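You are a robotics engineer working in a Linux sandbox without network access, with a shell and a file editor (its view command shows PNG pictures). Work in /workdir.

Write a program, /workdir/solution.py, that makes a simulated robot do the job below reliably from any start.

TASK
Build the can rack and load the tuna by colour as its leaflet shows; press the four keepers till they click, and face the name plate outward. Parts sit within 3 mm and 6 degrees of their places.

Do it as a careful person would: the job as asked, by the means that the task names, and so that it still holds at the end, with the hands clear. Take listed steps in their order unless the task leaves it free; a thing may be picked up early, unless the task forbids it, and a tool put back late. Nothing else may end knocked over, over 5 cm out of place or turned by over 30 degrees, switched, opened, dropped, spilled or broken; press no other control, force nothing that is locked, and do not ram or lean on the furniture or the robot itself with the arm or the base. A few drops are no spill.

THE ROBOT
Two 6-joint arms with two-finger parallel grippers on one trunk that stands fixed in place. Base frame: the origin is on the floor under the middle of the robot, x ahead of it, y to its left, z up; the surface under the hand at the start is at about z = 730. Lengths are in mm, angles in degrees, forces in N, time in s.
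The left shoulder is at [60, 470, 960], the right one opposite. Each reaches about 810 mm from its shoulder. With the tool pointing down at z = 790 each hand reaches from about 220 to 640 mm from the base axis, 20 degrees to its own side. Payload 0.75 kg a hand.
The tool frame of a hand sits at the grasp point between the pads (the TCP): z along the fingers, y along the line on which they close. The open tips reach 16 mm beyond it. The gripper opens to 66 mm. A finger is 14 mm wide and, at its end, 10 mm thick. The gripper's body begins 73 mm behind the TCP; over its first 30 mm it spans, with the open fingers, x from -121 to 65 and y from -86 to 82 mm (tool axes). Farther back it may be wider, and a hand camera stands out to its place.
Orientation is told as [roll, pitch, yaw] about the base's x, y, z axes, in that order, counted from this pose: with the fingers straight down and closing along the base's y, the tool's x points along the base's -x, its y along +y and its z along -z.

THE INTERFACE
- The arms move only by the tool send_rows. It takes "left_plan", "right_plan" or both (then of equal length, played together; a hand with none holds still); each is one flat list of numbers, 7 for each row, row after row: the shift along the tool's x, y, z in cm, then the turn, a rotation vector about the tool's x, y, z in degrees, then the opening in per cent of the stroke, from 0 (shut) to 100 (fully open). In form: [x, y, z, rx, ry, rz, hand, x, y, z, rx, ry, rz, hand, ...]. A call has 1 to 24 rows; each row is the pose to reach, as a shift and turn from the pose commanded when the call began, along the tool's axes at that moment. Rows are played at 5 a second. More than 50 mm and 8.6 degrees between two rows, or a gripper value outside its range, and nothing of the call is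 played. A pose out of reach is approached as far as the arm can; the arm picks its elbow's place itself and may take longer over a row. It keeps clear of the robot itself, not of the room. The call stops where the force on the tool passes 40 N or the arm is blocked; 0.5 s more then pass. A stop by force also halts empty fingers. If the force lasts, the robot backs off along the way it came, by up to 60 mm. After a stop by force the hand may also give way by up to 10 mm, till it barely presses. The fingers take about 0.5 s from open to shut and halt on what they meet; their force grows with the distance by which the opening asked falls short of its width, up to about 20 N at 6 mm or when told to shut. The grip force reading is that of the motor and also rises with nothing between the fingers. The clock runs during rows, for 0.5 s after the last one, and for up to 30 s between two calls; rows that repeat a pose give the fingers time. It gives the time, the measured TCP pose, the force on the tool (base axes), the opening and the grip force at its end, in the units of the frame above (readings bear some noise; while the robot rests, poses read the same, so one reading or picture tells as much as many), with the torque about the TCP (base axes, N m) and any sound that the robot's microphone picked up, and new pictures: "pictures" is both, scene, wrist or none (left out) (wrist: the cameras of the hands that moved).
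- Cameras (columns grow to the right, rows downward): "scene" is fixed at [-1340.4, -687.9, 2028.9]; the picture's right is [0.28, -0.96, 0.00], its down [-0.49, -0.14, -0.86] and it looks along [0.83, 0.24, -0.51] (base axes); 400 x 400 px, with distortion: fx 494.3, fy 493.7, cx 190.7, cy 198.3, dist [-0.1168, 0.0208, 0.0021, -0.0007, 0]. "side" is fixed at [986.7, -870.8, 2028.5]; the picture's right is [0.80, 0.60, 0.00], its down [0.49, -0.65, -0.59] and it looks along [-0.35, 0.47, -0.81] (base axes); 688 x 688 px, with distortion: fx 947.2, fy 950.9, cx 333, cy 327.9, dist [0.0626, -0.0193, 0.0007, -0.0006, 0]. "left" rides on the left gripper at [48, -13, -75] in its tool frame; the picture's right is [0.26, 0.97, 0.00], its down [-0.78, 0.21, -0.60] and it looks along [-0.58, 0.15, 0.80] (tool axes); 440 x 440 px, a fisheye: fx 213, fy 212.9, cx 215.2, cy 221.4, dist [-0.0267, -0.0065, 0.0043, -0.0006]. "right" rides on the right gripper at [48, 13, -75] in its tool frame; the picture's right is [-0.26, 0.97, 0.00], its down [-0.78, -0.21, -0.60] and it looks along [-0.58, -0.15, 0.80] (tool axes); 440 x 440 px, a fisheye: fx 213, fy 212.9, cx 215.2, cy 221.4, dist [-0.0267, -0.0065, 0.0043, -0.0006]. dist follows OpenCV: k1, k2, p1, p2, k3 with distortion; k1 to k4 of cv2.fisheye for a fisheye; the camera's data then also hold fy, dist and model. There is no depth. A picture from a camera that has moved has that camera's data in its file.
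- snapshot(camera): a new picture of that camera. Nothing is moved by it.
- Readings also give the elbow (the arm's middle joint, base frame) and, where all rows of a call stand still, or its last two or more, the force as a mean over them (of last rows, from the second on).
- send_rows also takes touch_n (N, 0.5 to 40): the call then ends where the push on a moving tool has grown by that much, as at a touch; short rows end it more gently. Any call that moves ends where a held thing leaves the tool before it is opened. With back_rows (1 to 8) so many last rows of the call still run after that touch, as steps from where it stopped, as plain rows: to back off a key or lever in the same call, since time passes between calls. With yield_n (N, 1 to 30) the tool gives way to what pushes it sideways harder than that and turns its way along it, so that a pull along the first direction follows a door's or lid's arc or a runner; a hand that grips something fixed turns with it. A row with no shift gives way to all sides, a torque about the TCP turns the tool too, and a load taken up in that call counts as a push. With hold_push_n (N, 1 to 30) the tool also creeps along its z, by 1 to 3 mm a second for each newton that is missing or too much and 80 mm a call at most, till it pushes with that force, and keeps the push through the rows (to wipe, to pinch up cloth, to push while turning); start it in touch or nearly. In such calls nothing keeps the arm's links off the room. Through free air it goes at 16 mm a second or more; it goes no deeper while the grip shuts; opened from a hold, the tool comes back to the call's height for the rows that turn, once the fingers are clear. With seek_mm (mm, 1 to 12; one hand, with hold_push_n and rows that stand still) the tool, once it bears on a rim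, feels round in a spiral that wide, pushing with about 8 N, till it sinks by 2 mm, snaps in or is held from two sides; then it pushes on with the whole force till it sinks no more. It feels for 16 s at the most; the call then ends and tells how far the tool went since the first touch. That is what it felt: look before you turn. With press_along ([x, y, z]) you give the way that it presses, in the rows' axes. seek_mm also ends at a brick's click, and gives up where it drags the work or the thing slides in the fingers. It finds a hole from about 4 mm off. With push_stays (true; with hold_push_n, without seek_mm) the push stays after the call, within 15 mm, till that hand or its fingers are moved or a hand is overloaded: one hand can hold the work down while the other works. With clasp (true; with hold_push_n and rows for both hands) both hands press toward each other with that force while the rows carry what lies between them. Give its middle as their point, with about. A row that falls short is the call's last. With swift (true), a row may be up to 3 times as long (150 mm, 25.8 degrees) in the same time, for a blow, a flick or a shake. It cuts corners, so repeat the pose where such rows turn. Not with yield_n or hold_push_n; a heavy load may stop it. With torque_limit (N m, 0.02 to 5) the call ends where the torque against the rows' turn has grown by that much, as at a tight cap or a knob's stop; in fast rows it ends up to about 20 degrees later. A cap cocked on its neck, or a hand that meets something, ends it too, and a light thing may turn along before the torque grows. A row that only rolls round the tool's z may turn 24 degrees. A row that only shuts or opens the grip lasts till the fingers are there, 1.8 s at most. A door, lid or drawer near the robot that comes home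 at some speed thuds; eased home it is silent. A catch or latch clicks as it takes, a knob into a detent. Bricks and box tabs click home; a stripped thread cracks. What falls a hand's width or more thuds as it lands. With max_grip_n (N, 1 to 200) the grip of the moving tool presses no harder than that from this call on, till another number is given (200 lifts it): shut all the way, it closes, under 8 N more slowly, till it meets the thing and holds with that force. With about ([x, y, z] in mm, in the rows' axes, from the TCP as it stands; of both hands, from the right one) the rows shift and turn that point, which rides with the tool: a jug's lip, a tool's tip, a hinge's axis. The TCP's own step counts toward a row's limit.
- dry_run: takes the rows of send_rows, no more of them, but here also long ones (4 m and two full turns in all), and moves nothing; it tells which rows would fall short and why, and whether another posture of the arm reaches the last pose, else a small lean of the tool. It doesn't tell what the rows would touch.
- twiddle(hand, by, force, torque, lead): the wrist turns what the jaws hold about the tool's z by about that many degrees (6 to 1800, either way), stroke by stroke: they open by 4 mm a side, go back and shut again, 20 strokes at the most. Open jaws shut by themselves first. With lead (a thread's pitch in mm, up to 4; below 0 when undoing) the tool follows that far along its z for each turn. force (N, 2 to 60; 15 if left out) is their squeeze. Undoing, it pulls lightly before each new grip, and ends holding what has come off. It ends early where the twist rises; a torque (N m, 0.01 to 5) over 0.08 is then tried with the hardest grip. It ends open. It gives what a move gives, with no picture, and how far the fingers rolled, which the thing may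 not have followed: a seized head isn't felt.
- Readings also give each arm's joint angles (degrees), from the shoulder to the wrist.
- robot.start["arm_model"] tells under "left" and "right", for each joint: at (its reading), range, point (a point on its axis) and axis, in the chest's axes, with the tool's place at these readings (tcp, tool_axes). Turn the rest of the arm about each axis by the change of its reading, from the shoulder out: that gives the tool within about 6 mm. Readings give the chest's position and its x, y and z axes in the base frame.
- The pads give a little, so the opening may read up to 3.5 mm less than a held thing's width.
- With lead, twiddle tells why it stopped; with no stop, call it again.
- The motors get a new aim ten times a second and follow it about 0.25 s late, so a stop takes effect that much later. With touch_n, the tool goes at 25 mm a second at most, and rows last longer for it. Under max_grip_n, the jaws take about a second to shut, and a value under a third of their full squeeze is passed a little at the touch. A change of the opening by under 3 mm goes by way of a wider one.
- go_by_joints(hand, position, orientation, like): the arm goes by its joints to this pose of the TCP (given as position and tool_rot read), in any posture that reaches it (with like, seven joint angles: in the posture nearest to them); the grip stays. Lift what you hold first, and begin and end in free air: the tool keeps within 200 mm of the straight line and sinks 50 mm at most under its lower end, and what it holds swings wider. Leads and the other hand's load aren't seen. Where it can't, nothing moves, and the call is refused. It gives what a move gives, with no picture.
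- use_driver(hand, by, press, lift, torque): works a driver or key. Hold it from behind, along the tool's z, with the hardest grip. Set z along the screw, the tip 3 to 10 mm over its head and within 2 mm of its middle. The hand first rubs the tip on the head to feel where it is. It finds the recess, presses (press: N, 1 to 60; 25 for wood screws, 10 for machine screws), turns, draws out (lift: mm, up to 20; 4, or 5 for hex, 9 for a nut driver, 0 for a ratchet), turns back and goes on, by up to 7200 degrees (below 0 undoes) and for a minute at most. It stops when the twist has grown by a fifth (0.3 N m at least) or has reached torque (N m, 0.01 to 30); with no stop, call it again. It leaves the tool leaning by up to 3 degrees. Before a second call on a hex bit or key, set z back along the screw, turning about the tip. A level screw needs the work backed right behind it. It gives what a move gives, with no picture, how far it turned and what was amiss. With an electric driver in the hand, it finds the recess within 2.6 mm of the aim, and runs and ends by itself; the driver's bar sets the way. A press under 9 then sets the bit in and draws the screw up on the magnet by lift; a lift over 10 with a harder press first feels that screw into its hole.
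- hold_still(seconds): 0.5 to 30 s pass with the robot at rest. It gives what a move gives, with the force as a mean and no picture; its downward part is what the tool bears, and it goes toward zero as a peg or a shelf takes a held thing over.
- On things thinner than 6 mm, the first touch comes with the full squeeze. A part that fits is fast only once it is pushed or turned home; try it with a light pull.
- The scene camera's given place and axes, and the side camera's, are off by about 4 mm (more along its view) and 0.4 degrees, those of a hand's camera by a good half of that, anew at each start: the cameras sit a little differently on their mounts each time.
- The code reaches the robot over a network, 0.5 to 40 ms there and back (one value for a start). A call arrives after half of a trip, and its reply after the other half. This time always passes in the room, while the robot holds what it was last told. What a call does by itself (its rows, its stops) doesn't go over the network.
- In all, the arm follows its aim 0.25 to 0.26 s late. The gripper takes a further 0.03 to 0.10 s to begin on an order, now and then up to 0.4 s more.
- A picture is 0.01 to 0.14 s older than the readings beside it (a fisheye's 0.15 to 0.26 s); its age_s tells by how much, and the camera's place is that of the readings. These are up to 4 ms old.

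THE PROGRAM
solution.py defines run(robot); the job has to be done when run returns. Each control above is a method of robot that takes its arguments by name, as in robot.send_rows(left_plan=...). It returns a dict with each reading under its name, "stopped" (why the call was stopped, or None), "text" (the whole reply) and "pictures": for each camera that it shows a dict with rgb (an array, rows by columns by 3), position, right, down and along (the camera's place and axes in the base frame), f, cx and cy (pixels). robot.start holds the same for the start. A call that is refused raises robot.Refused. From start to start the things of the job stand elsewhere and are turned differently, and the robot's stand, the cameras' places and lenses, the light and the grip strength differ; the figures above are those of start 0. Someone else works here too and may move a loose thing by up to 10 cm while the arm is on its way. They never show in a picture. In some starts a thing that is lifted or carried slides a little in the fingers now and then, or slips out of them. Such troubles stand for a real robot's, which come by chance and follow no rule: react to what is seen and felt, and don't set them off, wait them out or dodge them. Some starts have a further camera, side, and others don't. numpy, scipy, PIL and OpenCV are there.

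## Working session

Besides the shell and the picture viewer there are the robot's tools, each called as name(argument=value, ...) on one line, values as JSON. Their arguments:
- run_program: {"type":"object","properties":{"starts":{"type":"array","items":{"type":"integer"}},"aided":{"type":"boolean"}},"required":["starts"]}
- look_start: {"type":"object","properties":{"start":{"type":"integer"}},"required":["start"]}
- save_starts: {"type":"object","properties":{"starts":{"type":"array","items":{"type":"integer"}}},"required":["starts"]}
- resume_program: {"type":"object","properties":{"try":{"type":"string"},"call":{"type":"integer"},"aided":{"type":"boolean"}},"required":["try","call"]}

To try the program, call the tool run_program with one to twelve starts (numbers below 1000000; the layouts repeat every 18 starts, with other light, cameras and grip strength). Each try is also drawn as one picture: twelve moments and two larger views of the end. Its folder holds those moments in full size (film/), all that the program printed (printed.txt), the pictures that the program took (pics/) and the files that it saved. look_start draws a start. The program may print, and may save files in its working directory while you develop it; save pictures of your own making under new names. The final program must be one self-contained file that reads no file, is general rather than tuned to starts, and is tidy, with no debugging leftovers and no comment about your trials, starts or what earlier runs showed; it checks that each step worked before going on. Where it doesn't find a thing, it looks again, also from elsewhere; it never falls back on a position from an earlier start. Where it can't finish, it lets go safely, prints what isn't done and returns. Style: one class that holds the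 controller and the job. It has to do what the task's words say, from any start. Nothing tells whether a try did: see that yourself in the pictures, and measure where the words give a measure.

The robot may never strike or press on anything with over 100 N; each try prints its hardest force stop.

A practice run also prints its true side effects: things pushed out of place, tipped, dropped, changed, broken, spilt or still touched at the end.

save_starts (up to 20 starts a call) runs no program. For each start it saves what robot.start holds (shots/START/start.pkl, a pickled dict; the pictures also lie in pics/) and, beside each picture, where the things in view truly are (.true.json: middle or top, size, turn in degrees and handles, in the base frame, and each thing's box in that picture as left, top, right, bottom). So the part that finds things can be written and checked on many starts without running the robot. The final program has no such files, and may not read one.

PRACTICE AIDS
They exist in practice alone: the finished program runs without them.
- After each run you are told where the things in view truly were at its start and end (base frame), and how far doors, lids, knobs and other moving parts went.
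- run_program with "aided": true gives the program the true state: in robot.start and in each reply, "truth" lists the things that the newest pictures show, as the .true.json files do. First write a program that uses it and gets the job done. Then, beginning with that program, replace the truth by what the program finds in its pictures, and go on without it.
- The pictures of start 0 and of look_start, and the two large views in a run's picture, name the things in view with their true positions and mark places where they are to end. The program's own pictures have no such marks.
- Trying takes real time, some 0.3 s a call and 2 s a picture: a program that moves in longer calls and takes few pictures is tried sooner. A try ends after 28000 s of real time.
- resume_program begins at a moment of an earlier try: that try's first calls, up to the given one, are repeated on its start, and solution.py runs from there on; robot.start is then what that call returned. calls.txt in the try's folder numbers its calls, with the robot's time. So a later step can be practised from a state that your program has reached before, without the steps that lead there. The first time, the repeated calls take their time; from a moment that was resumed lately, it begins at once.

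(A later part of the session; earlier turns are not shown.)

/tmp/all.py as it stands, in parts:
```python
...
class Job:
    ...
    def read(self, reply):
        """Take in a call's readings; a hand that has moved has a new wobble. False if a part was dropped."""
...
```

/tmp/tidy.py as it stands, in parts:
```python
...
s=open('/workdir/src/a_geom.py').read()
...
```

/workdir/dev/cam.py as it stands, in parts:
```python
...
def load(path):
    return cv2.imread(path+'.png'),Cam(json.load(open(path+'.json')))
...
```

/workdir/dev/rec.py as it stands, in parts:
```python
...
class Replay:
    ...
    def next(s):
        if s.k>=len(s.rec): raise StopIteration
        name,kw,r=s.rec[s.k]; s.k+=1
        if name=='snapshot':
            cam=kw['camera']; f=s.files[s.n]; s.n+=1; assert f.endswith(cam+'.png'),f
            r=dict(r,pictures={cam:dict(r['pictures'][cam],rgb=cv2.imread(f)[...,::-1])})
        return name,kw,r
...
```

View /workdir/v/a.png

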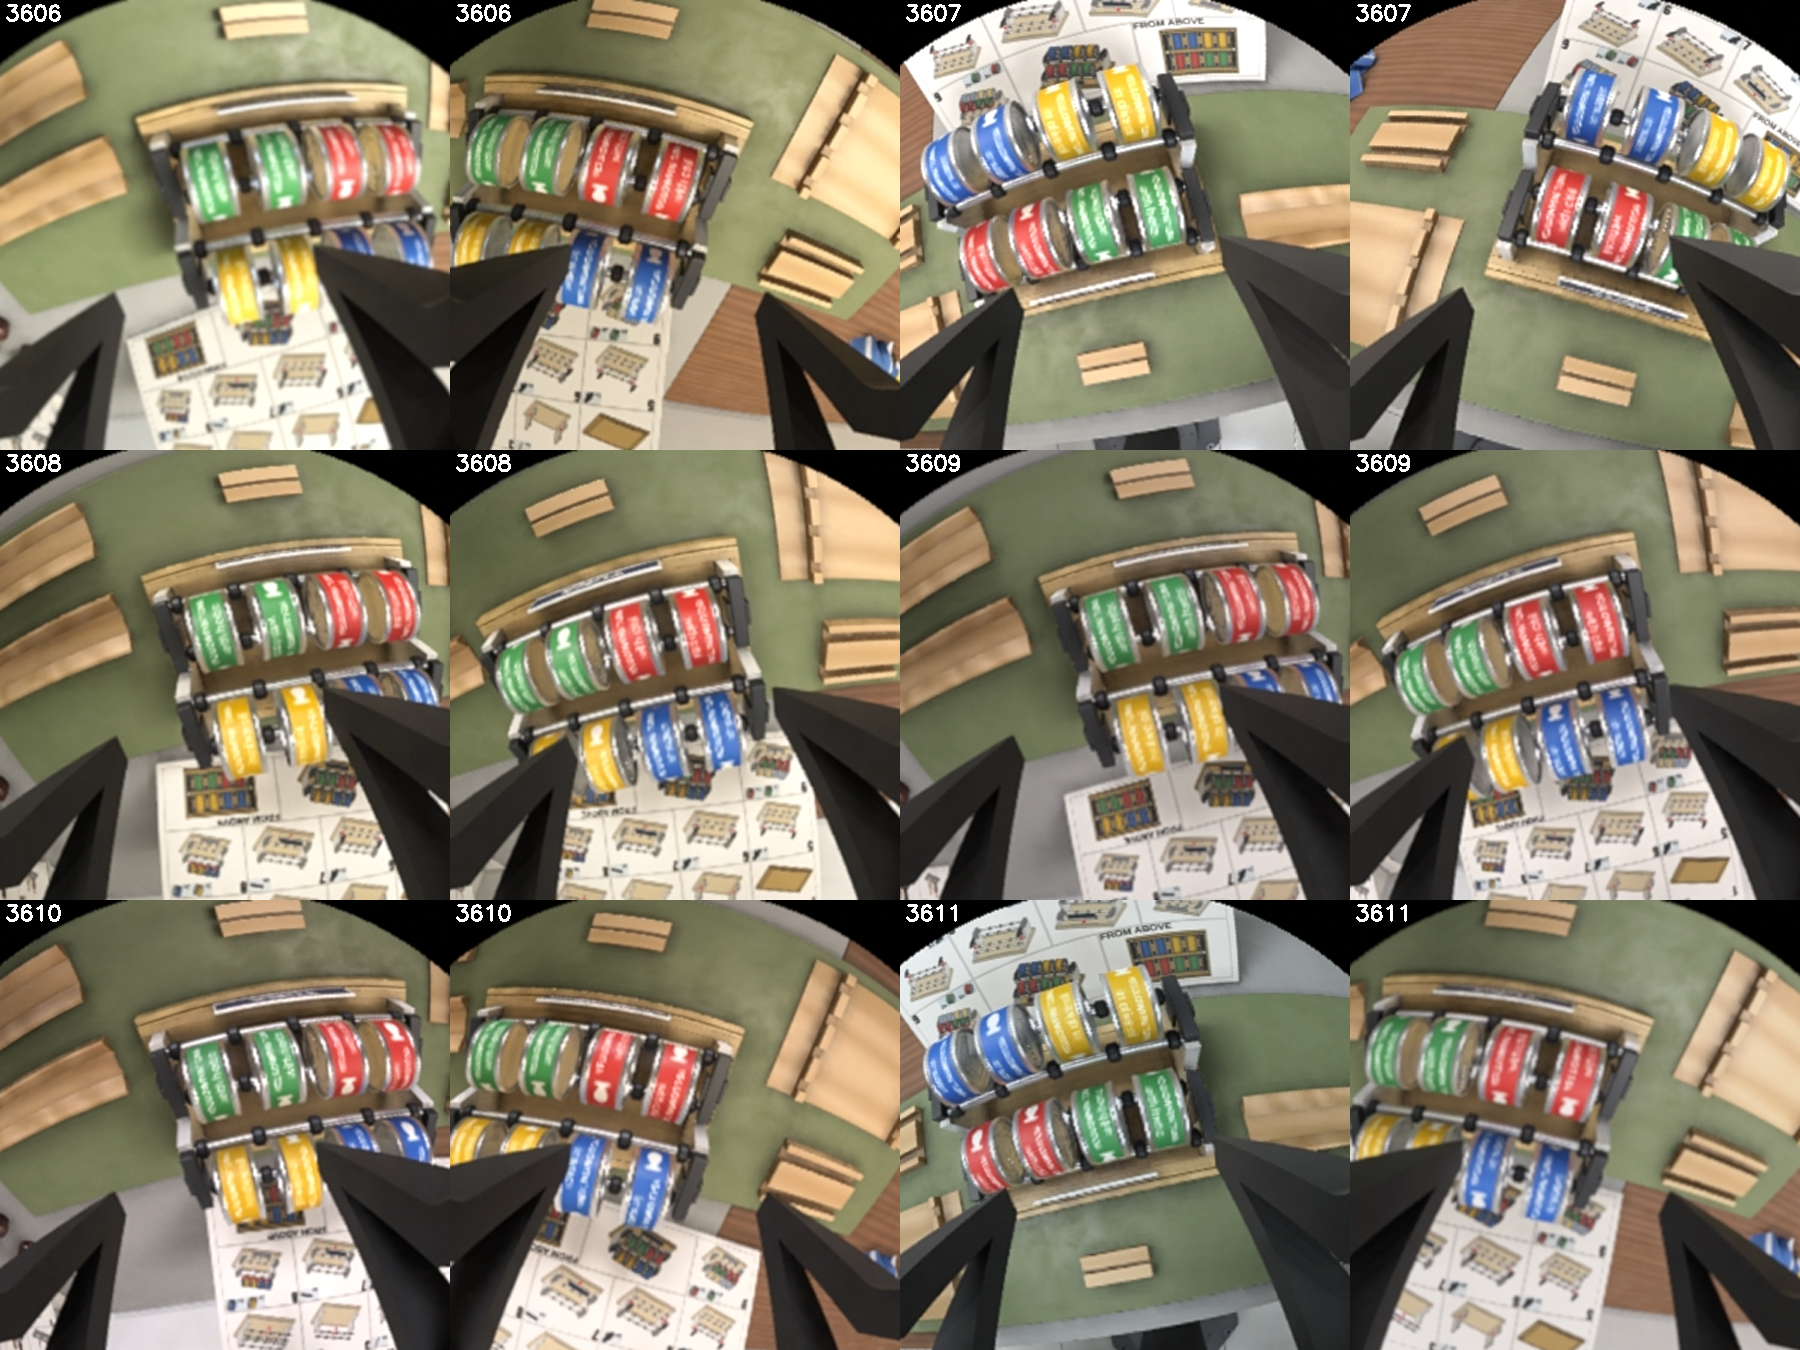

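```bash
cd /workdir; ls runs/029_start3606/p | sed -n '9,12p'; f=$(ls runs/029_start3606/p/*.json | sed -n 6p); cut -c1-500 $f | tr -d '\n ' | cut -c1-500; echo; cat > dev/looks.py <<'E'
import cv2,glob,numpy as np,json,sys,os
out={}
for r in sorted(glob.glob('/workdir/runs/02[89]*')):
    files=sorted(f for f in glob.glob(r+'/p/*.png') if not os.path.basename(f).startswith('000'))
    ref={h:cv2.imread(r+'/p/000_%s.png'%h).max(axis=2) for h in('left','right')}
    line=[]
    for n,f in enumerate(files):
        d=json.load(open(f[:-4]+'.json')); im=cv2.imread(f).max(axis=2); h='left' if 'left' in f else 'right'
        p=np.array(d['position']); a=np.array(d['along'])
        band=(slice(215,300),slice(0,440)); dark=ref[h][band]<55; dark[:,:40]=dark[:,400:]=False
        opened=(im[band][dark]<75).mean()
        if p[2]>915 and opened>.9 and a[2]<-.55: line.append(n)
    out[r]=(files,line); print(r[-4:],len(files),line)
import pickle; pickle.dump(out,open('/tmp/looks.pkl','wb'))
E
python dev/looks.py
```

```text
006_right.json
006_right.png
009_right.json
009_right.png
{"position":[229.3,5.8,983.6],"right":[0.6161,0.7213,0.3164],"down":[0.3491,-0.6102,0.7112],"along":[0.7061,-0.3277,-0.6277],"f":213.0,"cx":215.2,"cy":221.4,"fy":212.9,"dist":[-0.0267,-0.0065,0.0043,-0.0006],"model":"fisheye","age_s":0.203}

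3600 202 [0, 1, 2, 3, 4, 5, 6, 7, 18, 98, 131, 133, 139, 142, 150, 153, 158, 161, 167, 175, 178, 184, 187, 188, 189, 191, 192, 195, 199, 200, 201]
3601 206 [0, 1, 2, 3, 4, 5, 6, 8, 9, 10, 11, 12, 13, 14, 44, 131, 133, 140, 153, 166, 171, 173, 178, 181, 188, 191, 196, 199, 200, 201, 202, 203, 204, 205]
3602 188 [0, 2, 3, 4, 5, 6, 7, 142, 143, 144, 145, 146, 161, 186, 187]
3603 255 [0, 1, 2, 3, 4, 5, 6, 7, 8, 9, 10, 12, 14, 15, 71, 88, 111, 113, 149, 173, 174, 175, 181, 182, 183, 216, 224, 253]
3604 235 [0, 1, 2, 3, 4, 5, 6, 7, 8, 9, 10, 11, 12, 13, 14, 15, 146, 160, 183, 184, 205, 233, 234]
3605 192 [0, 2, 3, 4, 5, 6, 7, 8, 9, 10, 11, 12, 13, 14, 88, 90, 123, 130, 139, 158, 165, 168, 174, 182, 185, 190, 191]
3606 221 [0, 1, 2, 3, 4, 5, 6, 7, 8, 9, 10, 11, 12, 13, 14, 15, 16, 17, 30, 31, 32, 33, 34, 137, 139, 141, 152, 167, 175, 183, 190, 203, 211, 218, 219, 220]
3607 194 [0, 2, 3, 4, 5, 6, 7, 8, 9, 11, 12, 13, 14, 86, 87, 89, 92, 177, 178, 179, 180, 181, 182, 185, 186, 187, 188, 189, 190, 191, 192, 193]
3608 249 [0, 1, 2, 3, 4, 5, 6, 7, 35, 36, 37, 149, 229, 234, 237, 247, 248]
3609 211 [0, 2, 3, 4, 5, 6, 7, 79, 80, 82, 142, 143, 145, 146, 147, 149, 150, 153, 163, 168, 172, 173, 174, 175, 178, 179, 180, 186, 188, 194, 195, 196, 197, 198, 202, 203, 204, 205, 207, 208, 209, 210]
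3610 197 [0, 1, 2, 3, 4, 5, 6, 9, 10, 11, 12, 13, 15, 88, 119, 123, 124, 125, 127, 130, 139, 146, 147, 151, 152, 155, 156, 159, 164, 167, 185, 195, 196]
3611 195 [0, 1, 2, 3, 4, 5, 6, 8, 9, 10, 11, 12, 13, 14, 74, 88, 89, 91, 115, 124, 126, 131, 148, 151, 155, 156, 157, 158, 159, 160, 161, 162, 169, 172, 184, 185, 188, 191, 192, 193, 194]
```

```bash
cd /workdir; python - <<'E'
import pickle,cv2,numpy as np
out=pickle.load(open('/tmp/looks.pkl','rb')); F={r[-4:]:v[0] for r,v in out.items()}
sel=[('3606',n) for n in (28,29,30,31,32,33,34,35)]+[('3608',n) for n in (33,34,35,36,37,38)]+[('3600',17),('3600',18),('3601',43),('3601',44),('3603',70),('3603',71),('3603',72),('3603',88),('3611',73),('3611',74)]
ims=[]
for r,n in sel:
    im=cv2.resize(cv2.imread(F[r][n]),(300,300),interpolation=cv2.INTER_AREA); cv2.putText(im,'%s %d'%(r,n),(3,16),0,.55,(255,255,255),2); ims.append(im)
cv2.imwrite('/workdir/v/a.png',np.vstack([np.hstack(ims[k:k+6]) for k in range(0,len(ims),6)]))
E
```

```text
(no output)
```

View /workdir/v/a.png

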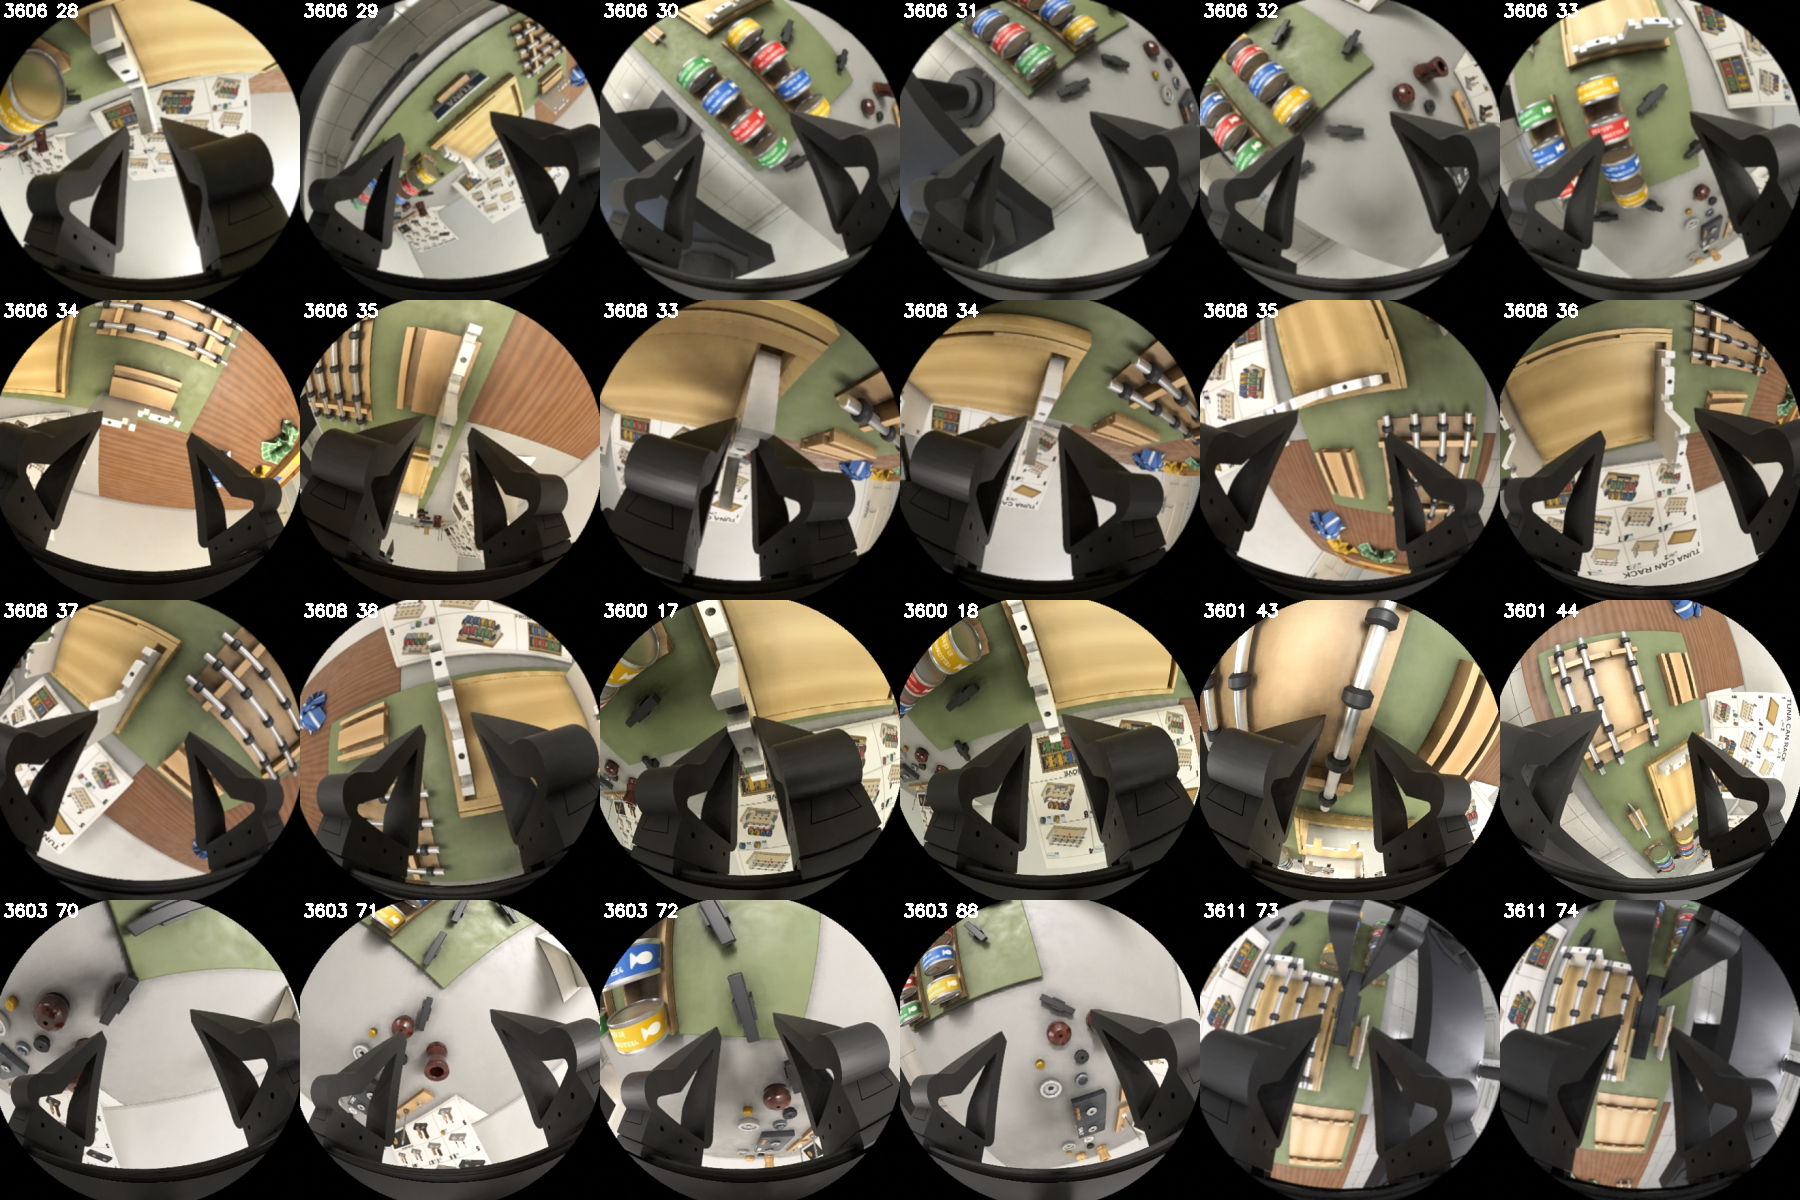

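```bash
cd /workdir; python - <<'E'
import cv2,glob,numpy as np,json,os,pickle
out={}
for r in sorted(glob.glob('/workdir/runs/02[89]*')):
    files=sorted(f for f in glob.glob(r+'/p/*.png') if not os.path.basename(f).startswith('000'))
    G=[cv2.GaussianBlur(cv2.imread(f).max(axis=2),(0,0),1.5).astype(float) for f in files]
    H=['left' if 'left' in os.path.basename(f) else 'right' for f in files]
    line=[]
    for h in('left','right'):
        ref=cv2.imread(r+'/p/000_%s.png'%h).max(axis=2); dark=(ref<55).astype(np.uint8); dark[:170]=0; dark[330:]=0; dark[:,:45]=0; dark[:,395:]=0
        core=cv2.erode(dark,np.ones((5,5)))>0; ring=(cv2.dilate(dark,np.ones((17,17)))>0)&~(cv2.dilate(dark,np.ones((7,7)))>0); ring[:170]=0; ring[325:]=0; ring[:,:55]=0; ring[:,385:]=0
        for n,(g,hh) in enumerate(zip(G,H)):
            if hh==h and (g[core]<75).mean()>.95 and (g[ring]>75).mean()>.6: line.append(n)
    line.sort(); k=next(i for i,(a,b) in enumerate(zip(line,line[1:]+[999])) if b-a>4)
    out[r[-4:]]=(files,[n for n in line[k+1:] if n<len(files)-2]); print(r[-4:],len(files),out[r[-4:]][1])
pickle.dump(out,open('/tmp/looks.pkl','wb'))
sel=[(r,n) for r,(f,l) in out.items() for n in l if not (r=='3606' and n<36) and not (r=='3608' and n<40)]
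print(len(sel))
ims=[]
for r,n in sel:
    im=cv2.resize(cv2.imread(out[r][0][n])[0:330,30:410],(180,156),interpolation=cv2.INTER_AREA); cv2.putText(im,'%s %d'%(r[2:],n),(3,13),0,.45,(255,255,255),2); ims.append(im)
ims+=[ims[0]*0]*(-len(ims)%11)
cv2.imwrite('/workdir/v/a.png',np.vstack([np.hstack(ims[k:k+11]) for k in range(0,len(ims),11)]))
E
```

```text
3600 202 [74, 76, 77, 90, 99, 125, 127, 129, 158, 175, 176, 193]
3601 206 [44, 69, 73, 74, 89, 98, 140]
3602 188 [64, 83, 84, 93, 103]
3603 255 [69, 70, 71, 82, 86, 88, 89, 110, 111, 112, 113, 114, 162, 164, 166, 168]
3604 235 [85, 105, 115, 116, 160, 161, 162, 174, 175, 183, 184, 185, 186, 187, 197, 198, 205, 217, 218, 219, 225, 226]
3605 192 [67, 80, 89, 90, 91, 106, 130, 131, 132, 139, 158, 159, 165, 166, 174, 182, 183]
3606 221 [29, 31, 32, 34, 78, 91, 100, 117, 137, 139, 141, 176, 177, 184, 190, 191]
3607 194 [67, 80, 90, 91, 92, 106]
3608 249 [35, 36, 37, 98, 108, 117, 130]
3609 211 [59, 73, 74, 100, 142, 168, 169, 177]
3610 197 [67, 80, 89, 102, 120]
3611 195 [67, 83, 92, 107]
118
```

View /workdir/v/a.png

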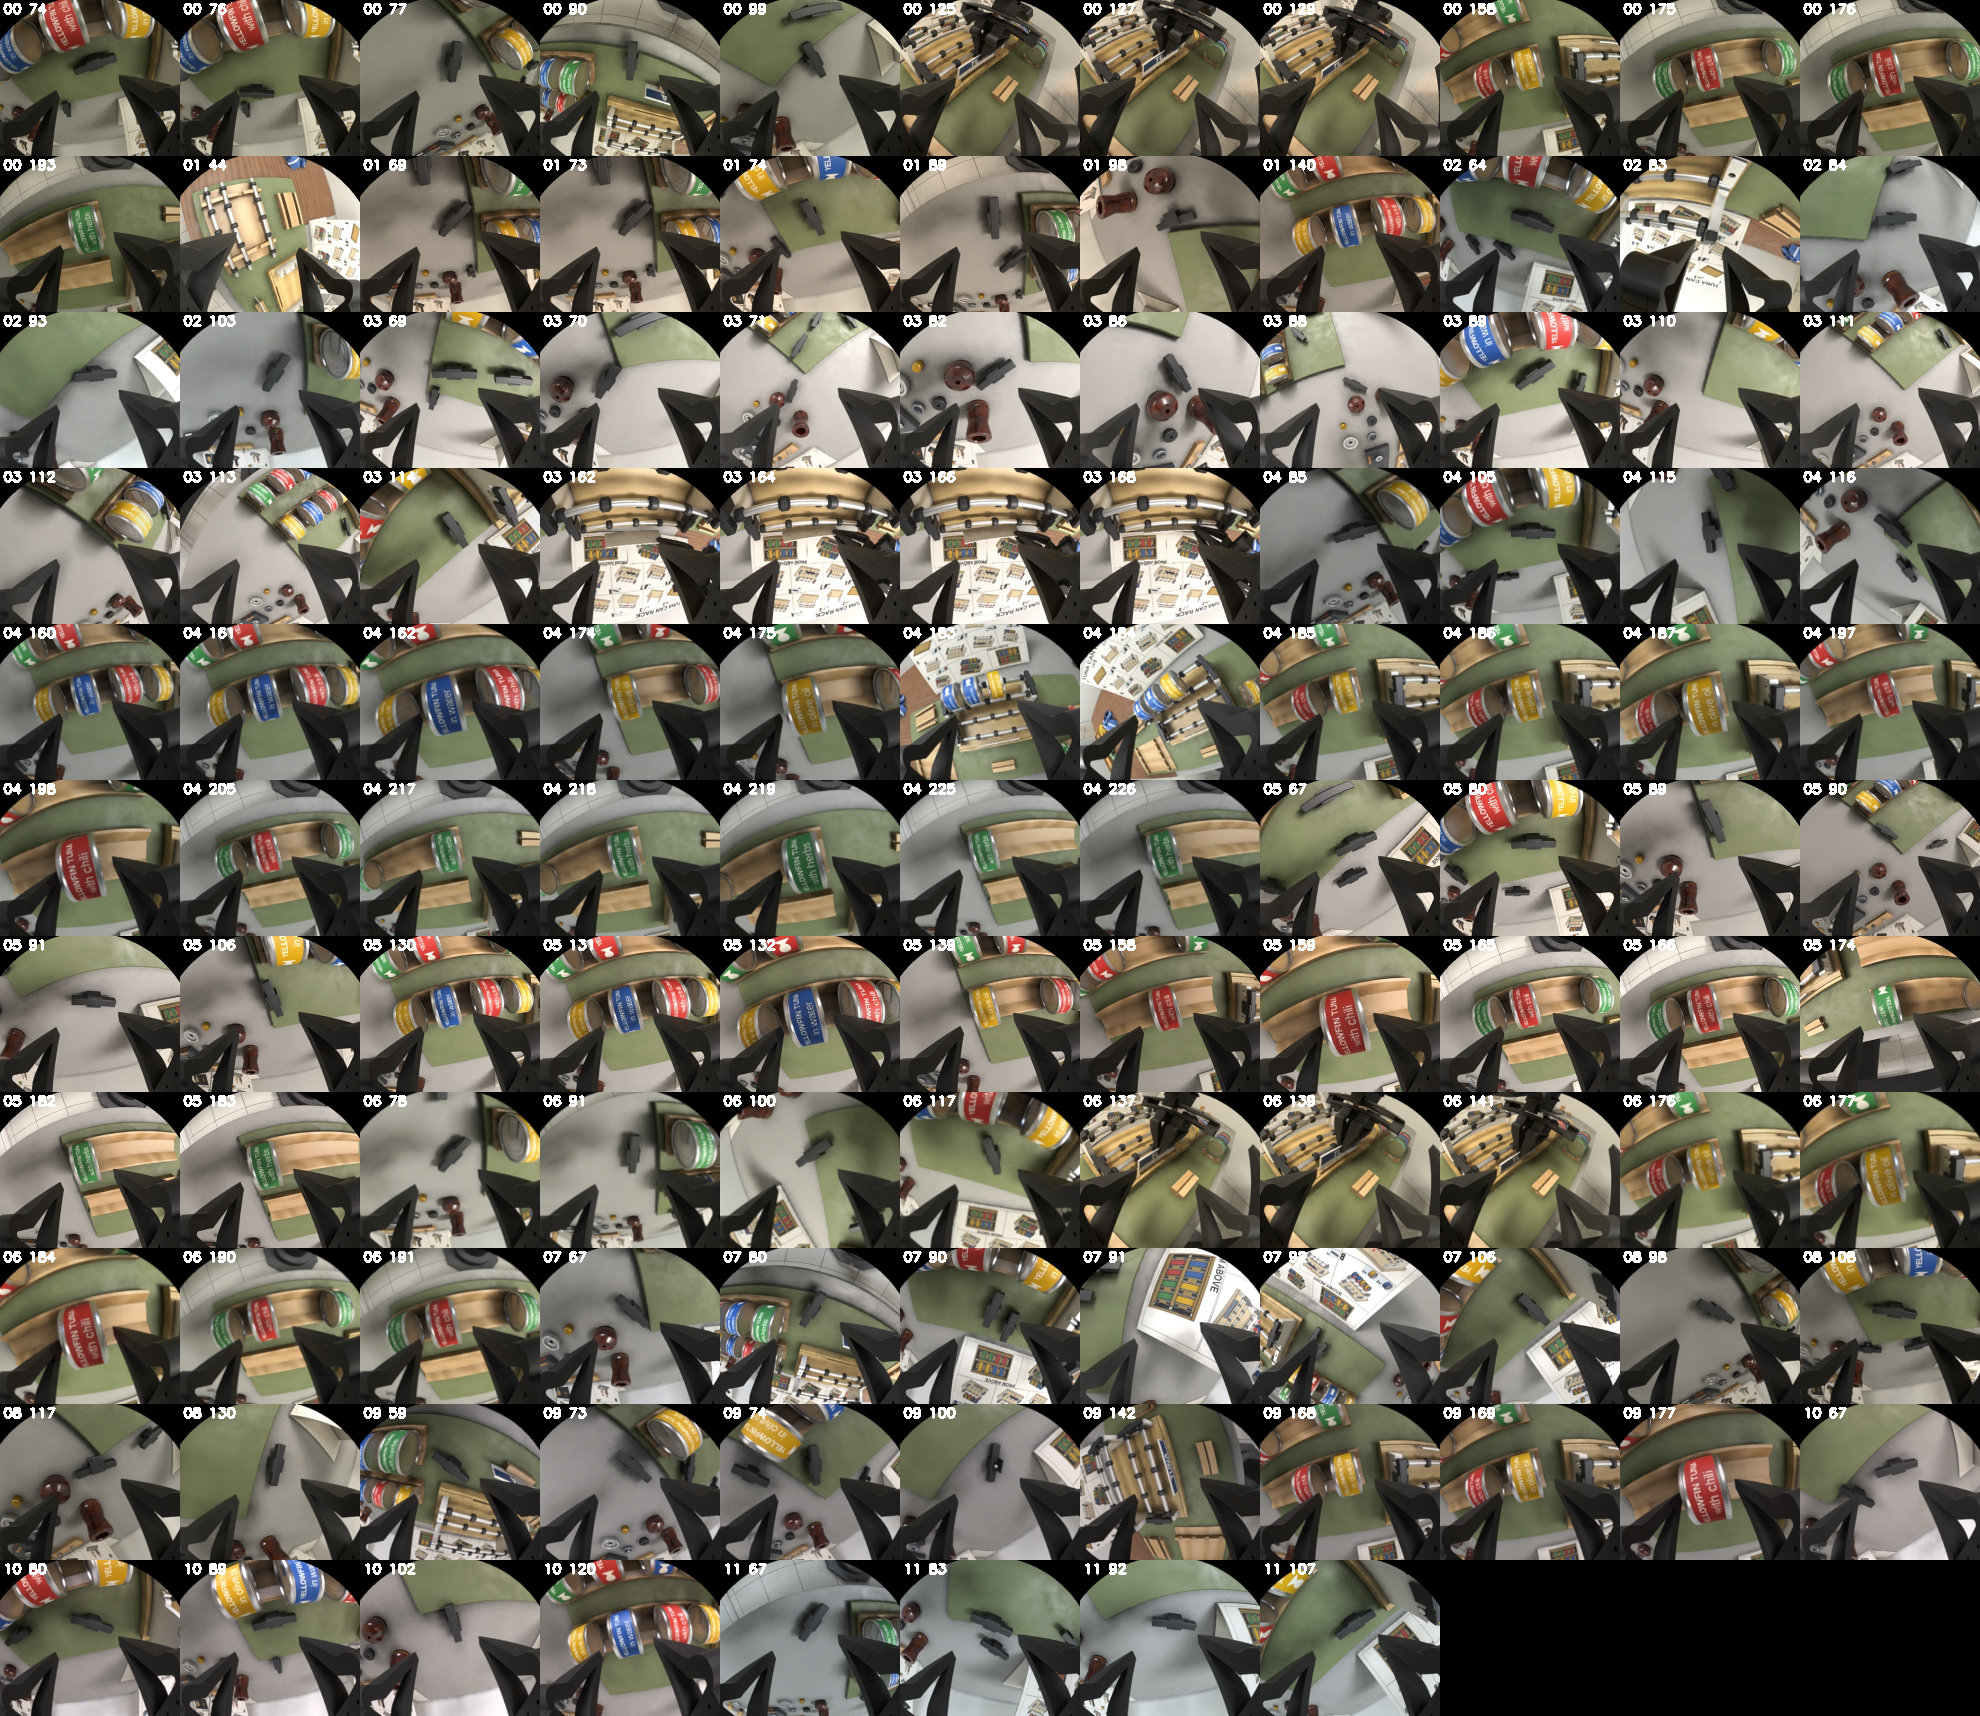

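```bash
cd /workdir; python - <<'E'
import pickle,cv2,numpy as np,os
out=pickle.load(open('/tmp/looks.pkl','rb')); F={r:v[0] for r,v in out.items()}
sel=[('3600',n) for n in (74,75,76)]+[('3601',n) for n in (41,42,43,44,45,69,70,71,72,73)]+[('3603',n) for n in range(82,89)]
ims=[]
for r,n in sel:
    im=cv2.resize(cv2.imread(F[r][n])[0:330,30:410],(380,330)); cv2.putText(im,'%s %d c%s'%(r,n,os.path.basename(F[r][n])[:3]),(3,16),0,.55,(255,255,255),2); ims.append(im)
cv2.imwrite('/workdir/v/a.png',np.vstack([np.hstack(ims[k:k+5]) for k in range(0,len(ims),5)]))
for r,a,b in (('3601',43,44),('3601',72,73),('3600',75,76),('3603',85,86)):
    i,j=[int(os.path.basename(F[r][n])[:3]) for n in (a,b)]; L=open('/workdir/runs/028_start%s/calls.txt'%r).read().splitlines()
    print(r,a,[l.replace(' s send_rows','r').replace(' s snapshot','P') for l in L[i-2:j]])
E
```

```text
3601 43 ['132 364.5r', '133 364.6P', '134 375.3r', '135 375.3P', '136 376.8r', '137 376.8P']
3601 72 ['207 532.9r', '208 534.1r', '209 535.2r', '210 536.9r', '211 542.4r', '212 547.7r', '213 547.7P', '214 552.8r', '215 552.8P']
3600 75 ['236 639.0r', '237 639.0P', '238 643.5r', '239 643.5P', '240 645.4r']
3603 85 ['243 707.1r', '244 711.7r', '245 711.8P', '246 717.2r', '247 717.2P', '248 719.1r', '249 719.2P', '250 723.4r', '251 723.4P', '252 724.8r']
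```

View /workdir/v/a.png

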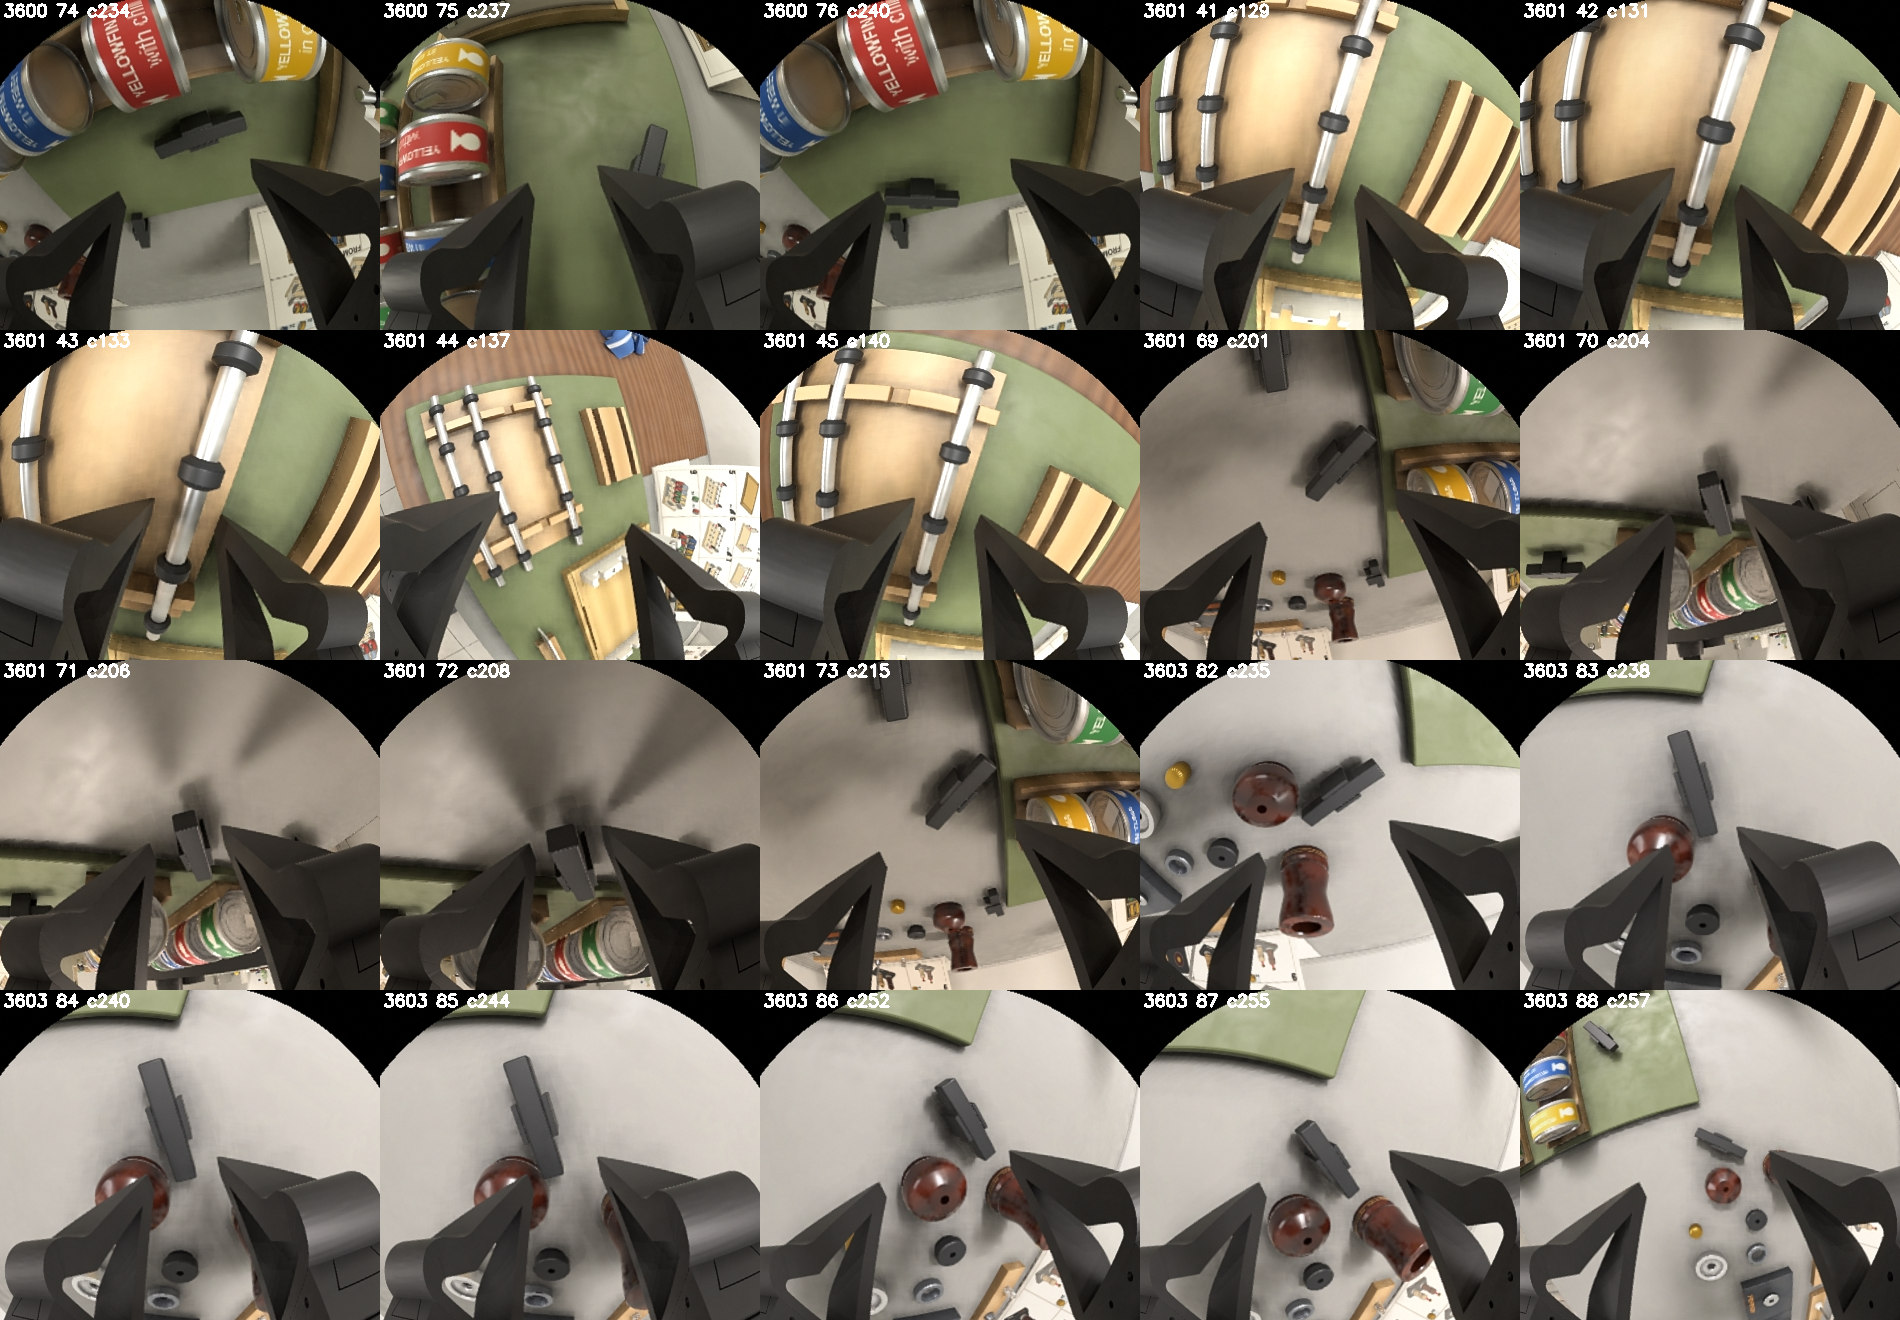

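```bash
cd /workdir
md5sum solution.py
```

```text
5af8a629550f603439e623693bfafedc  solution.py
```

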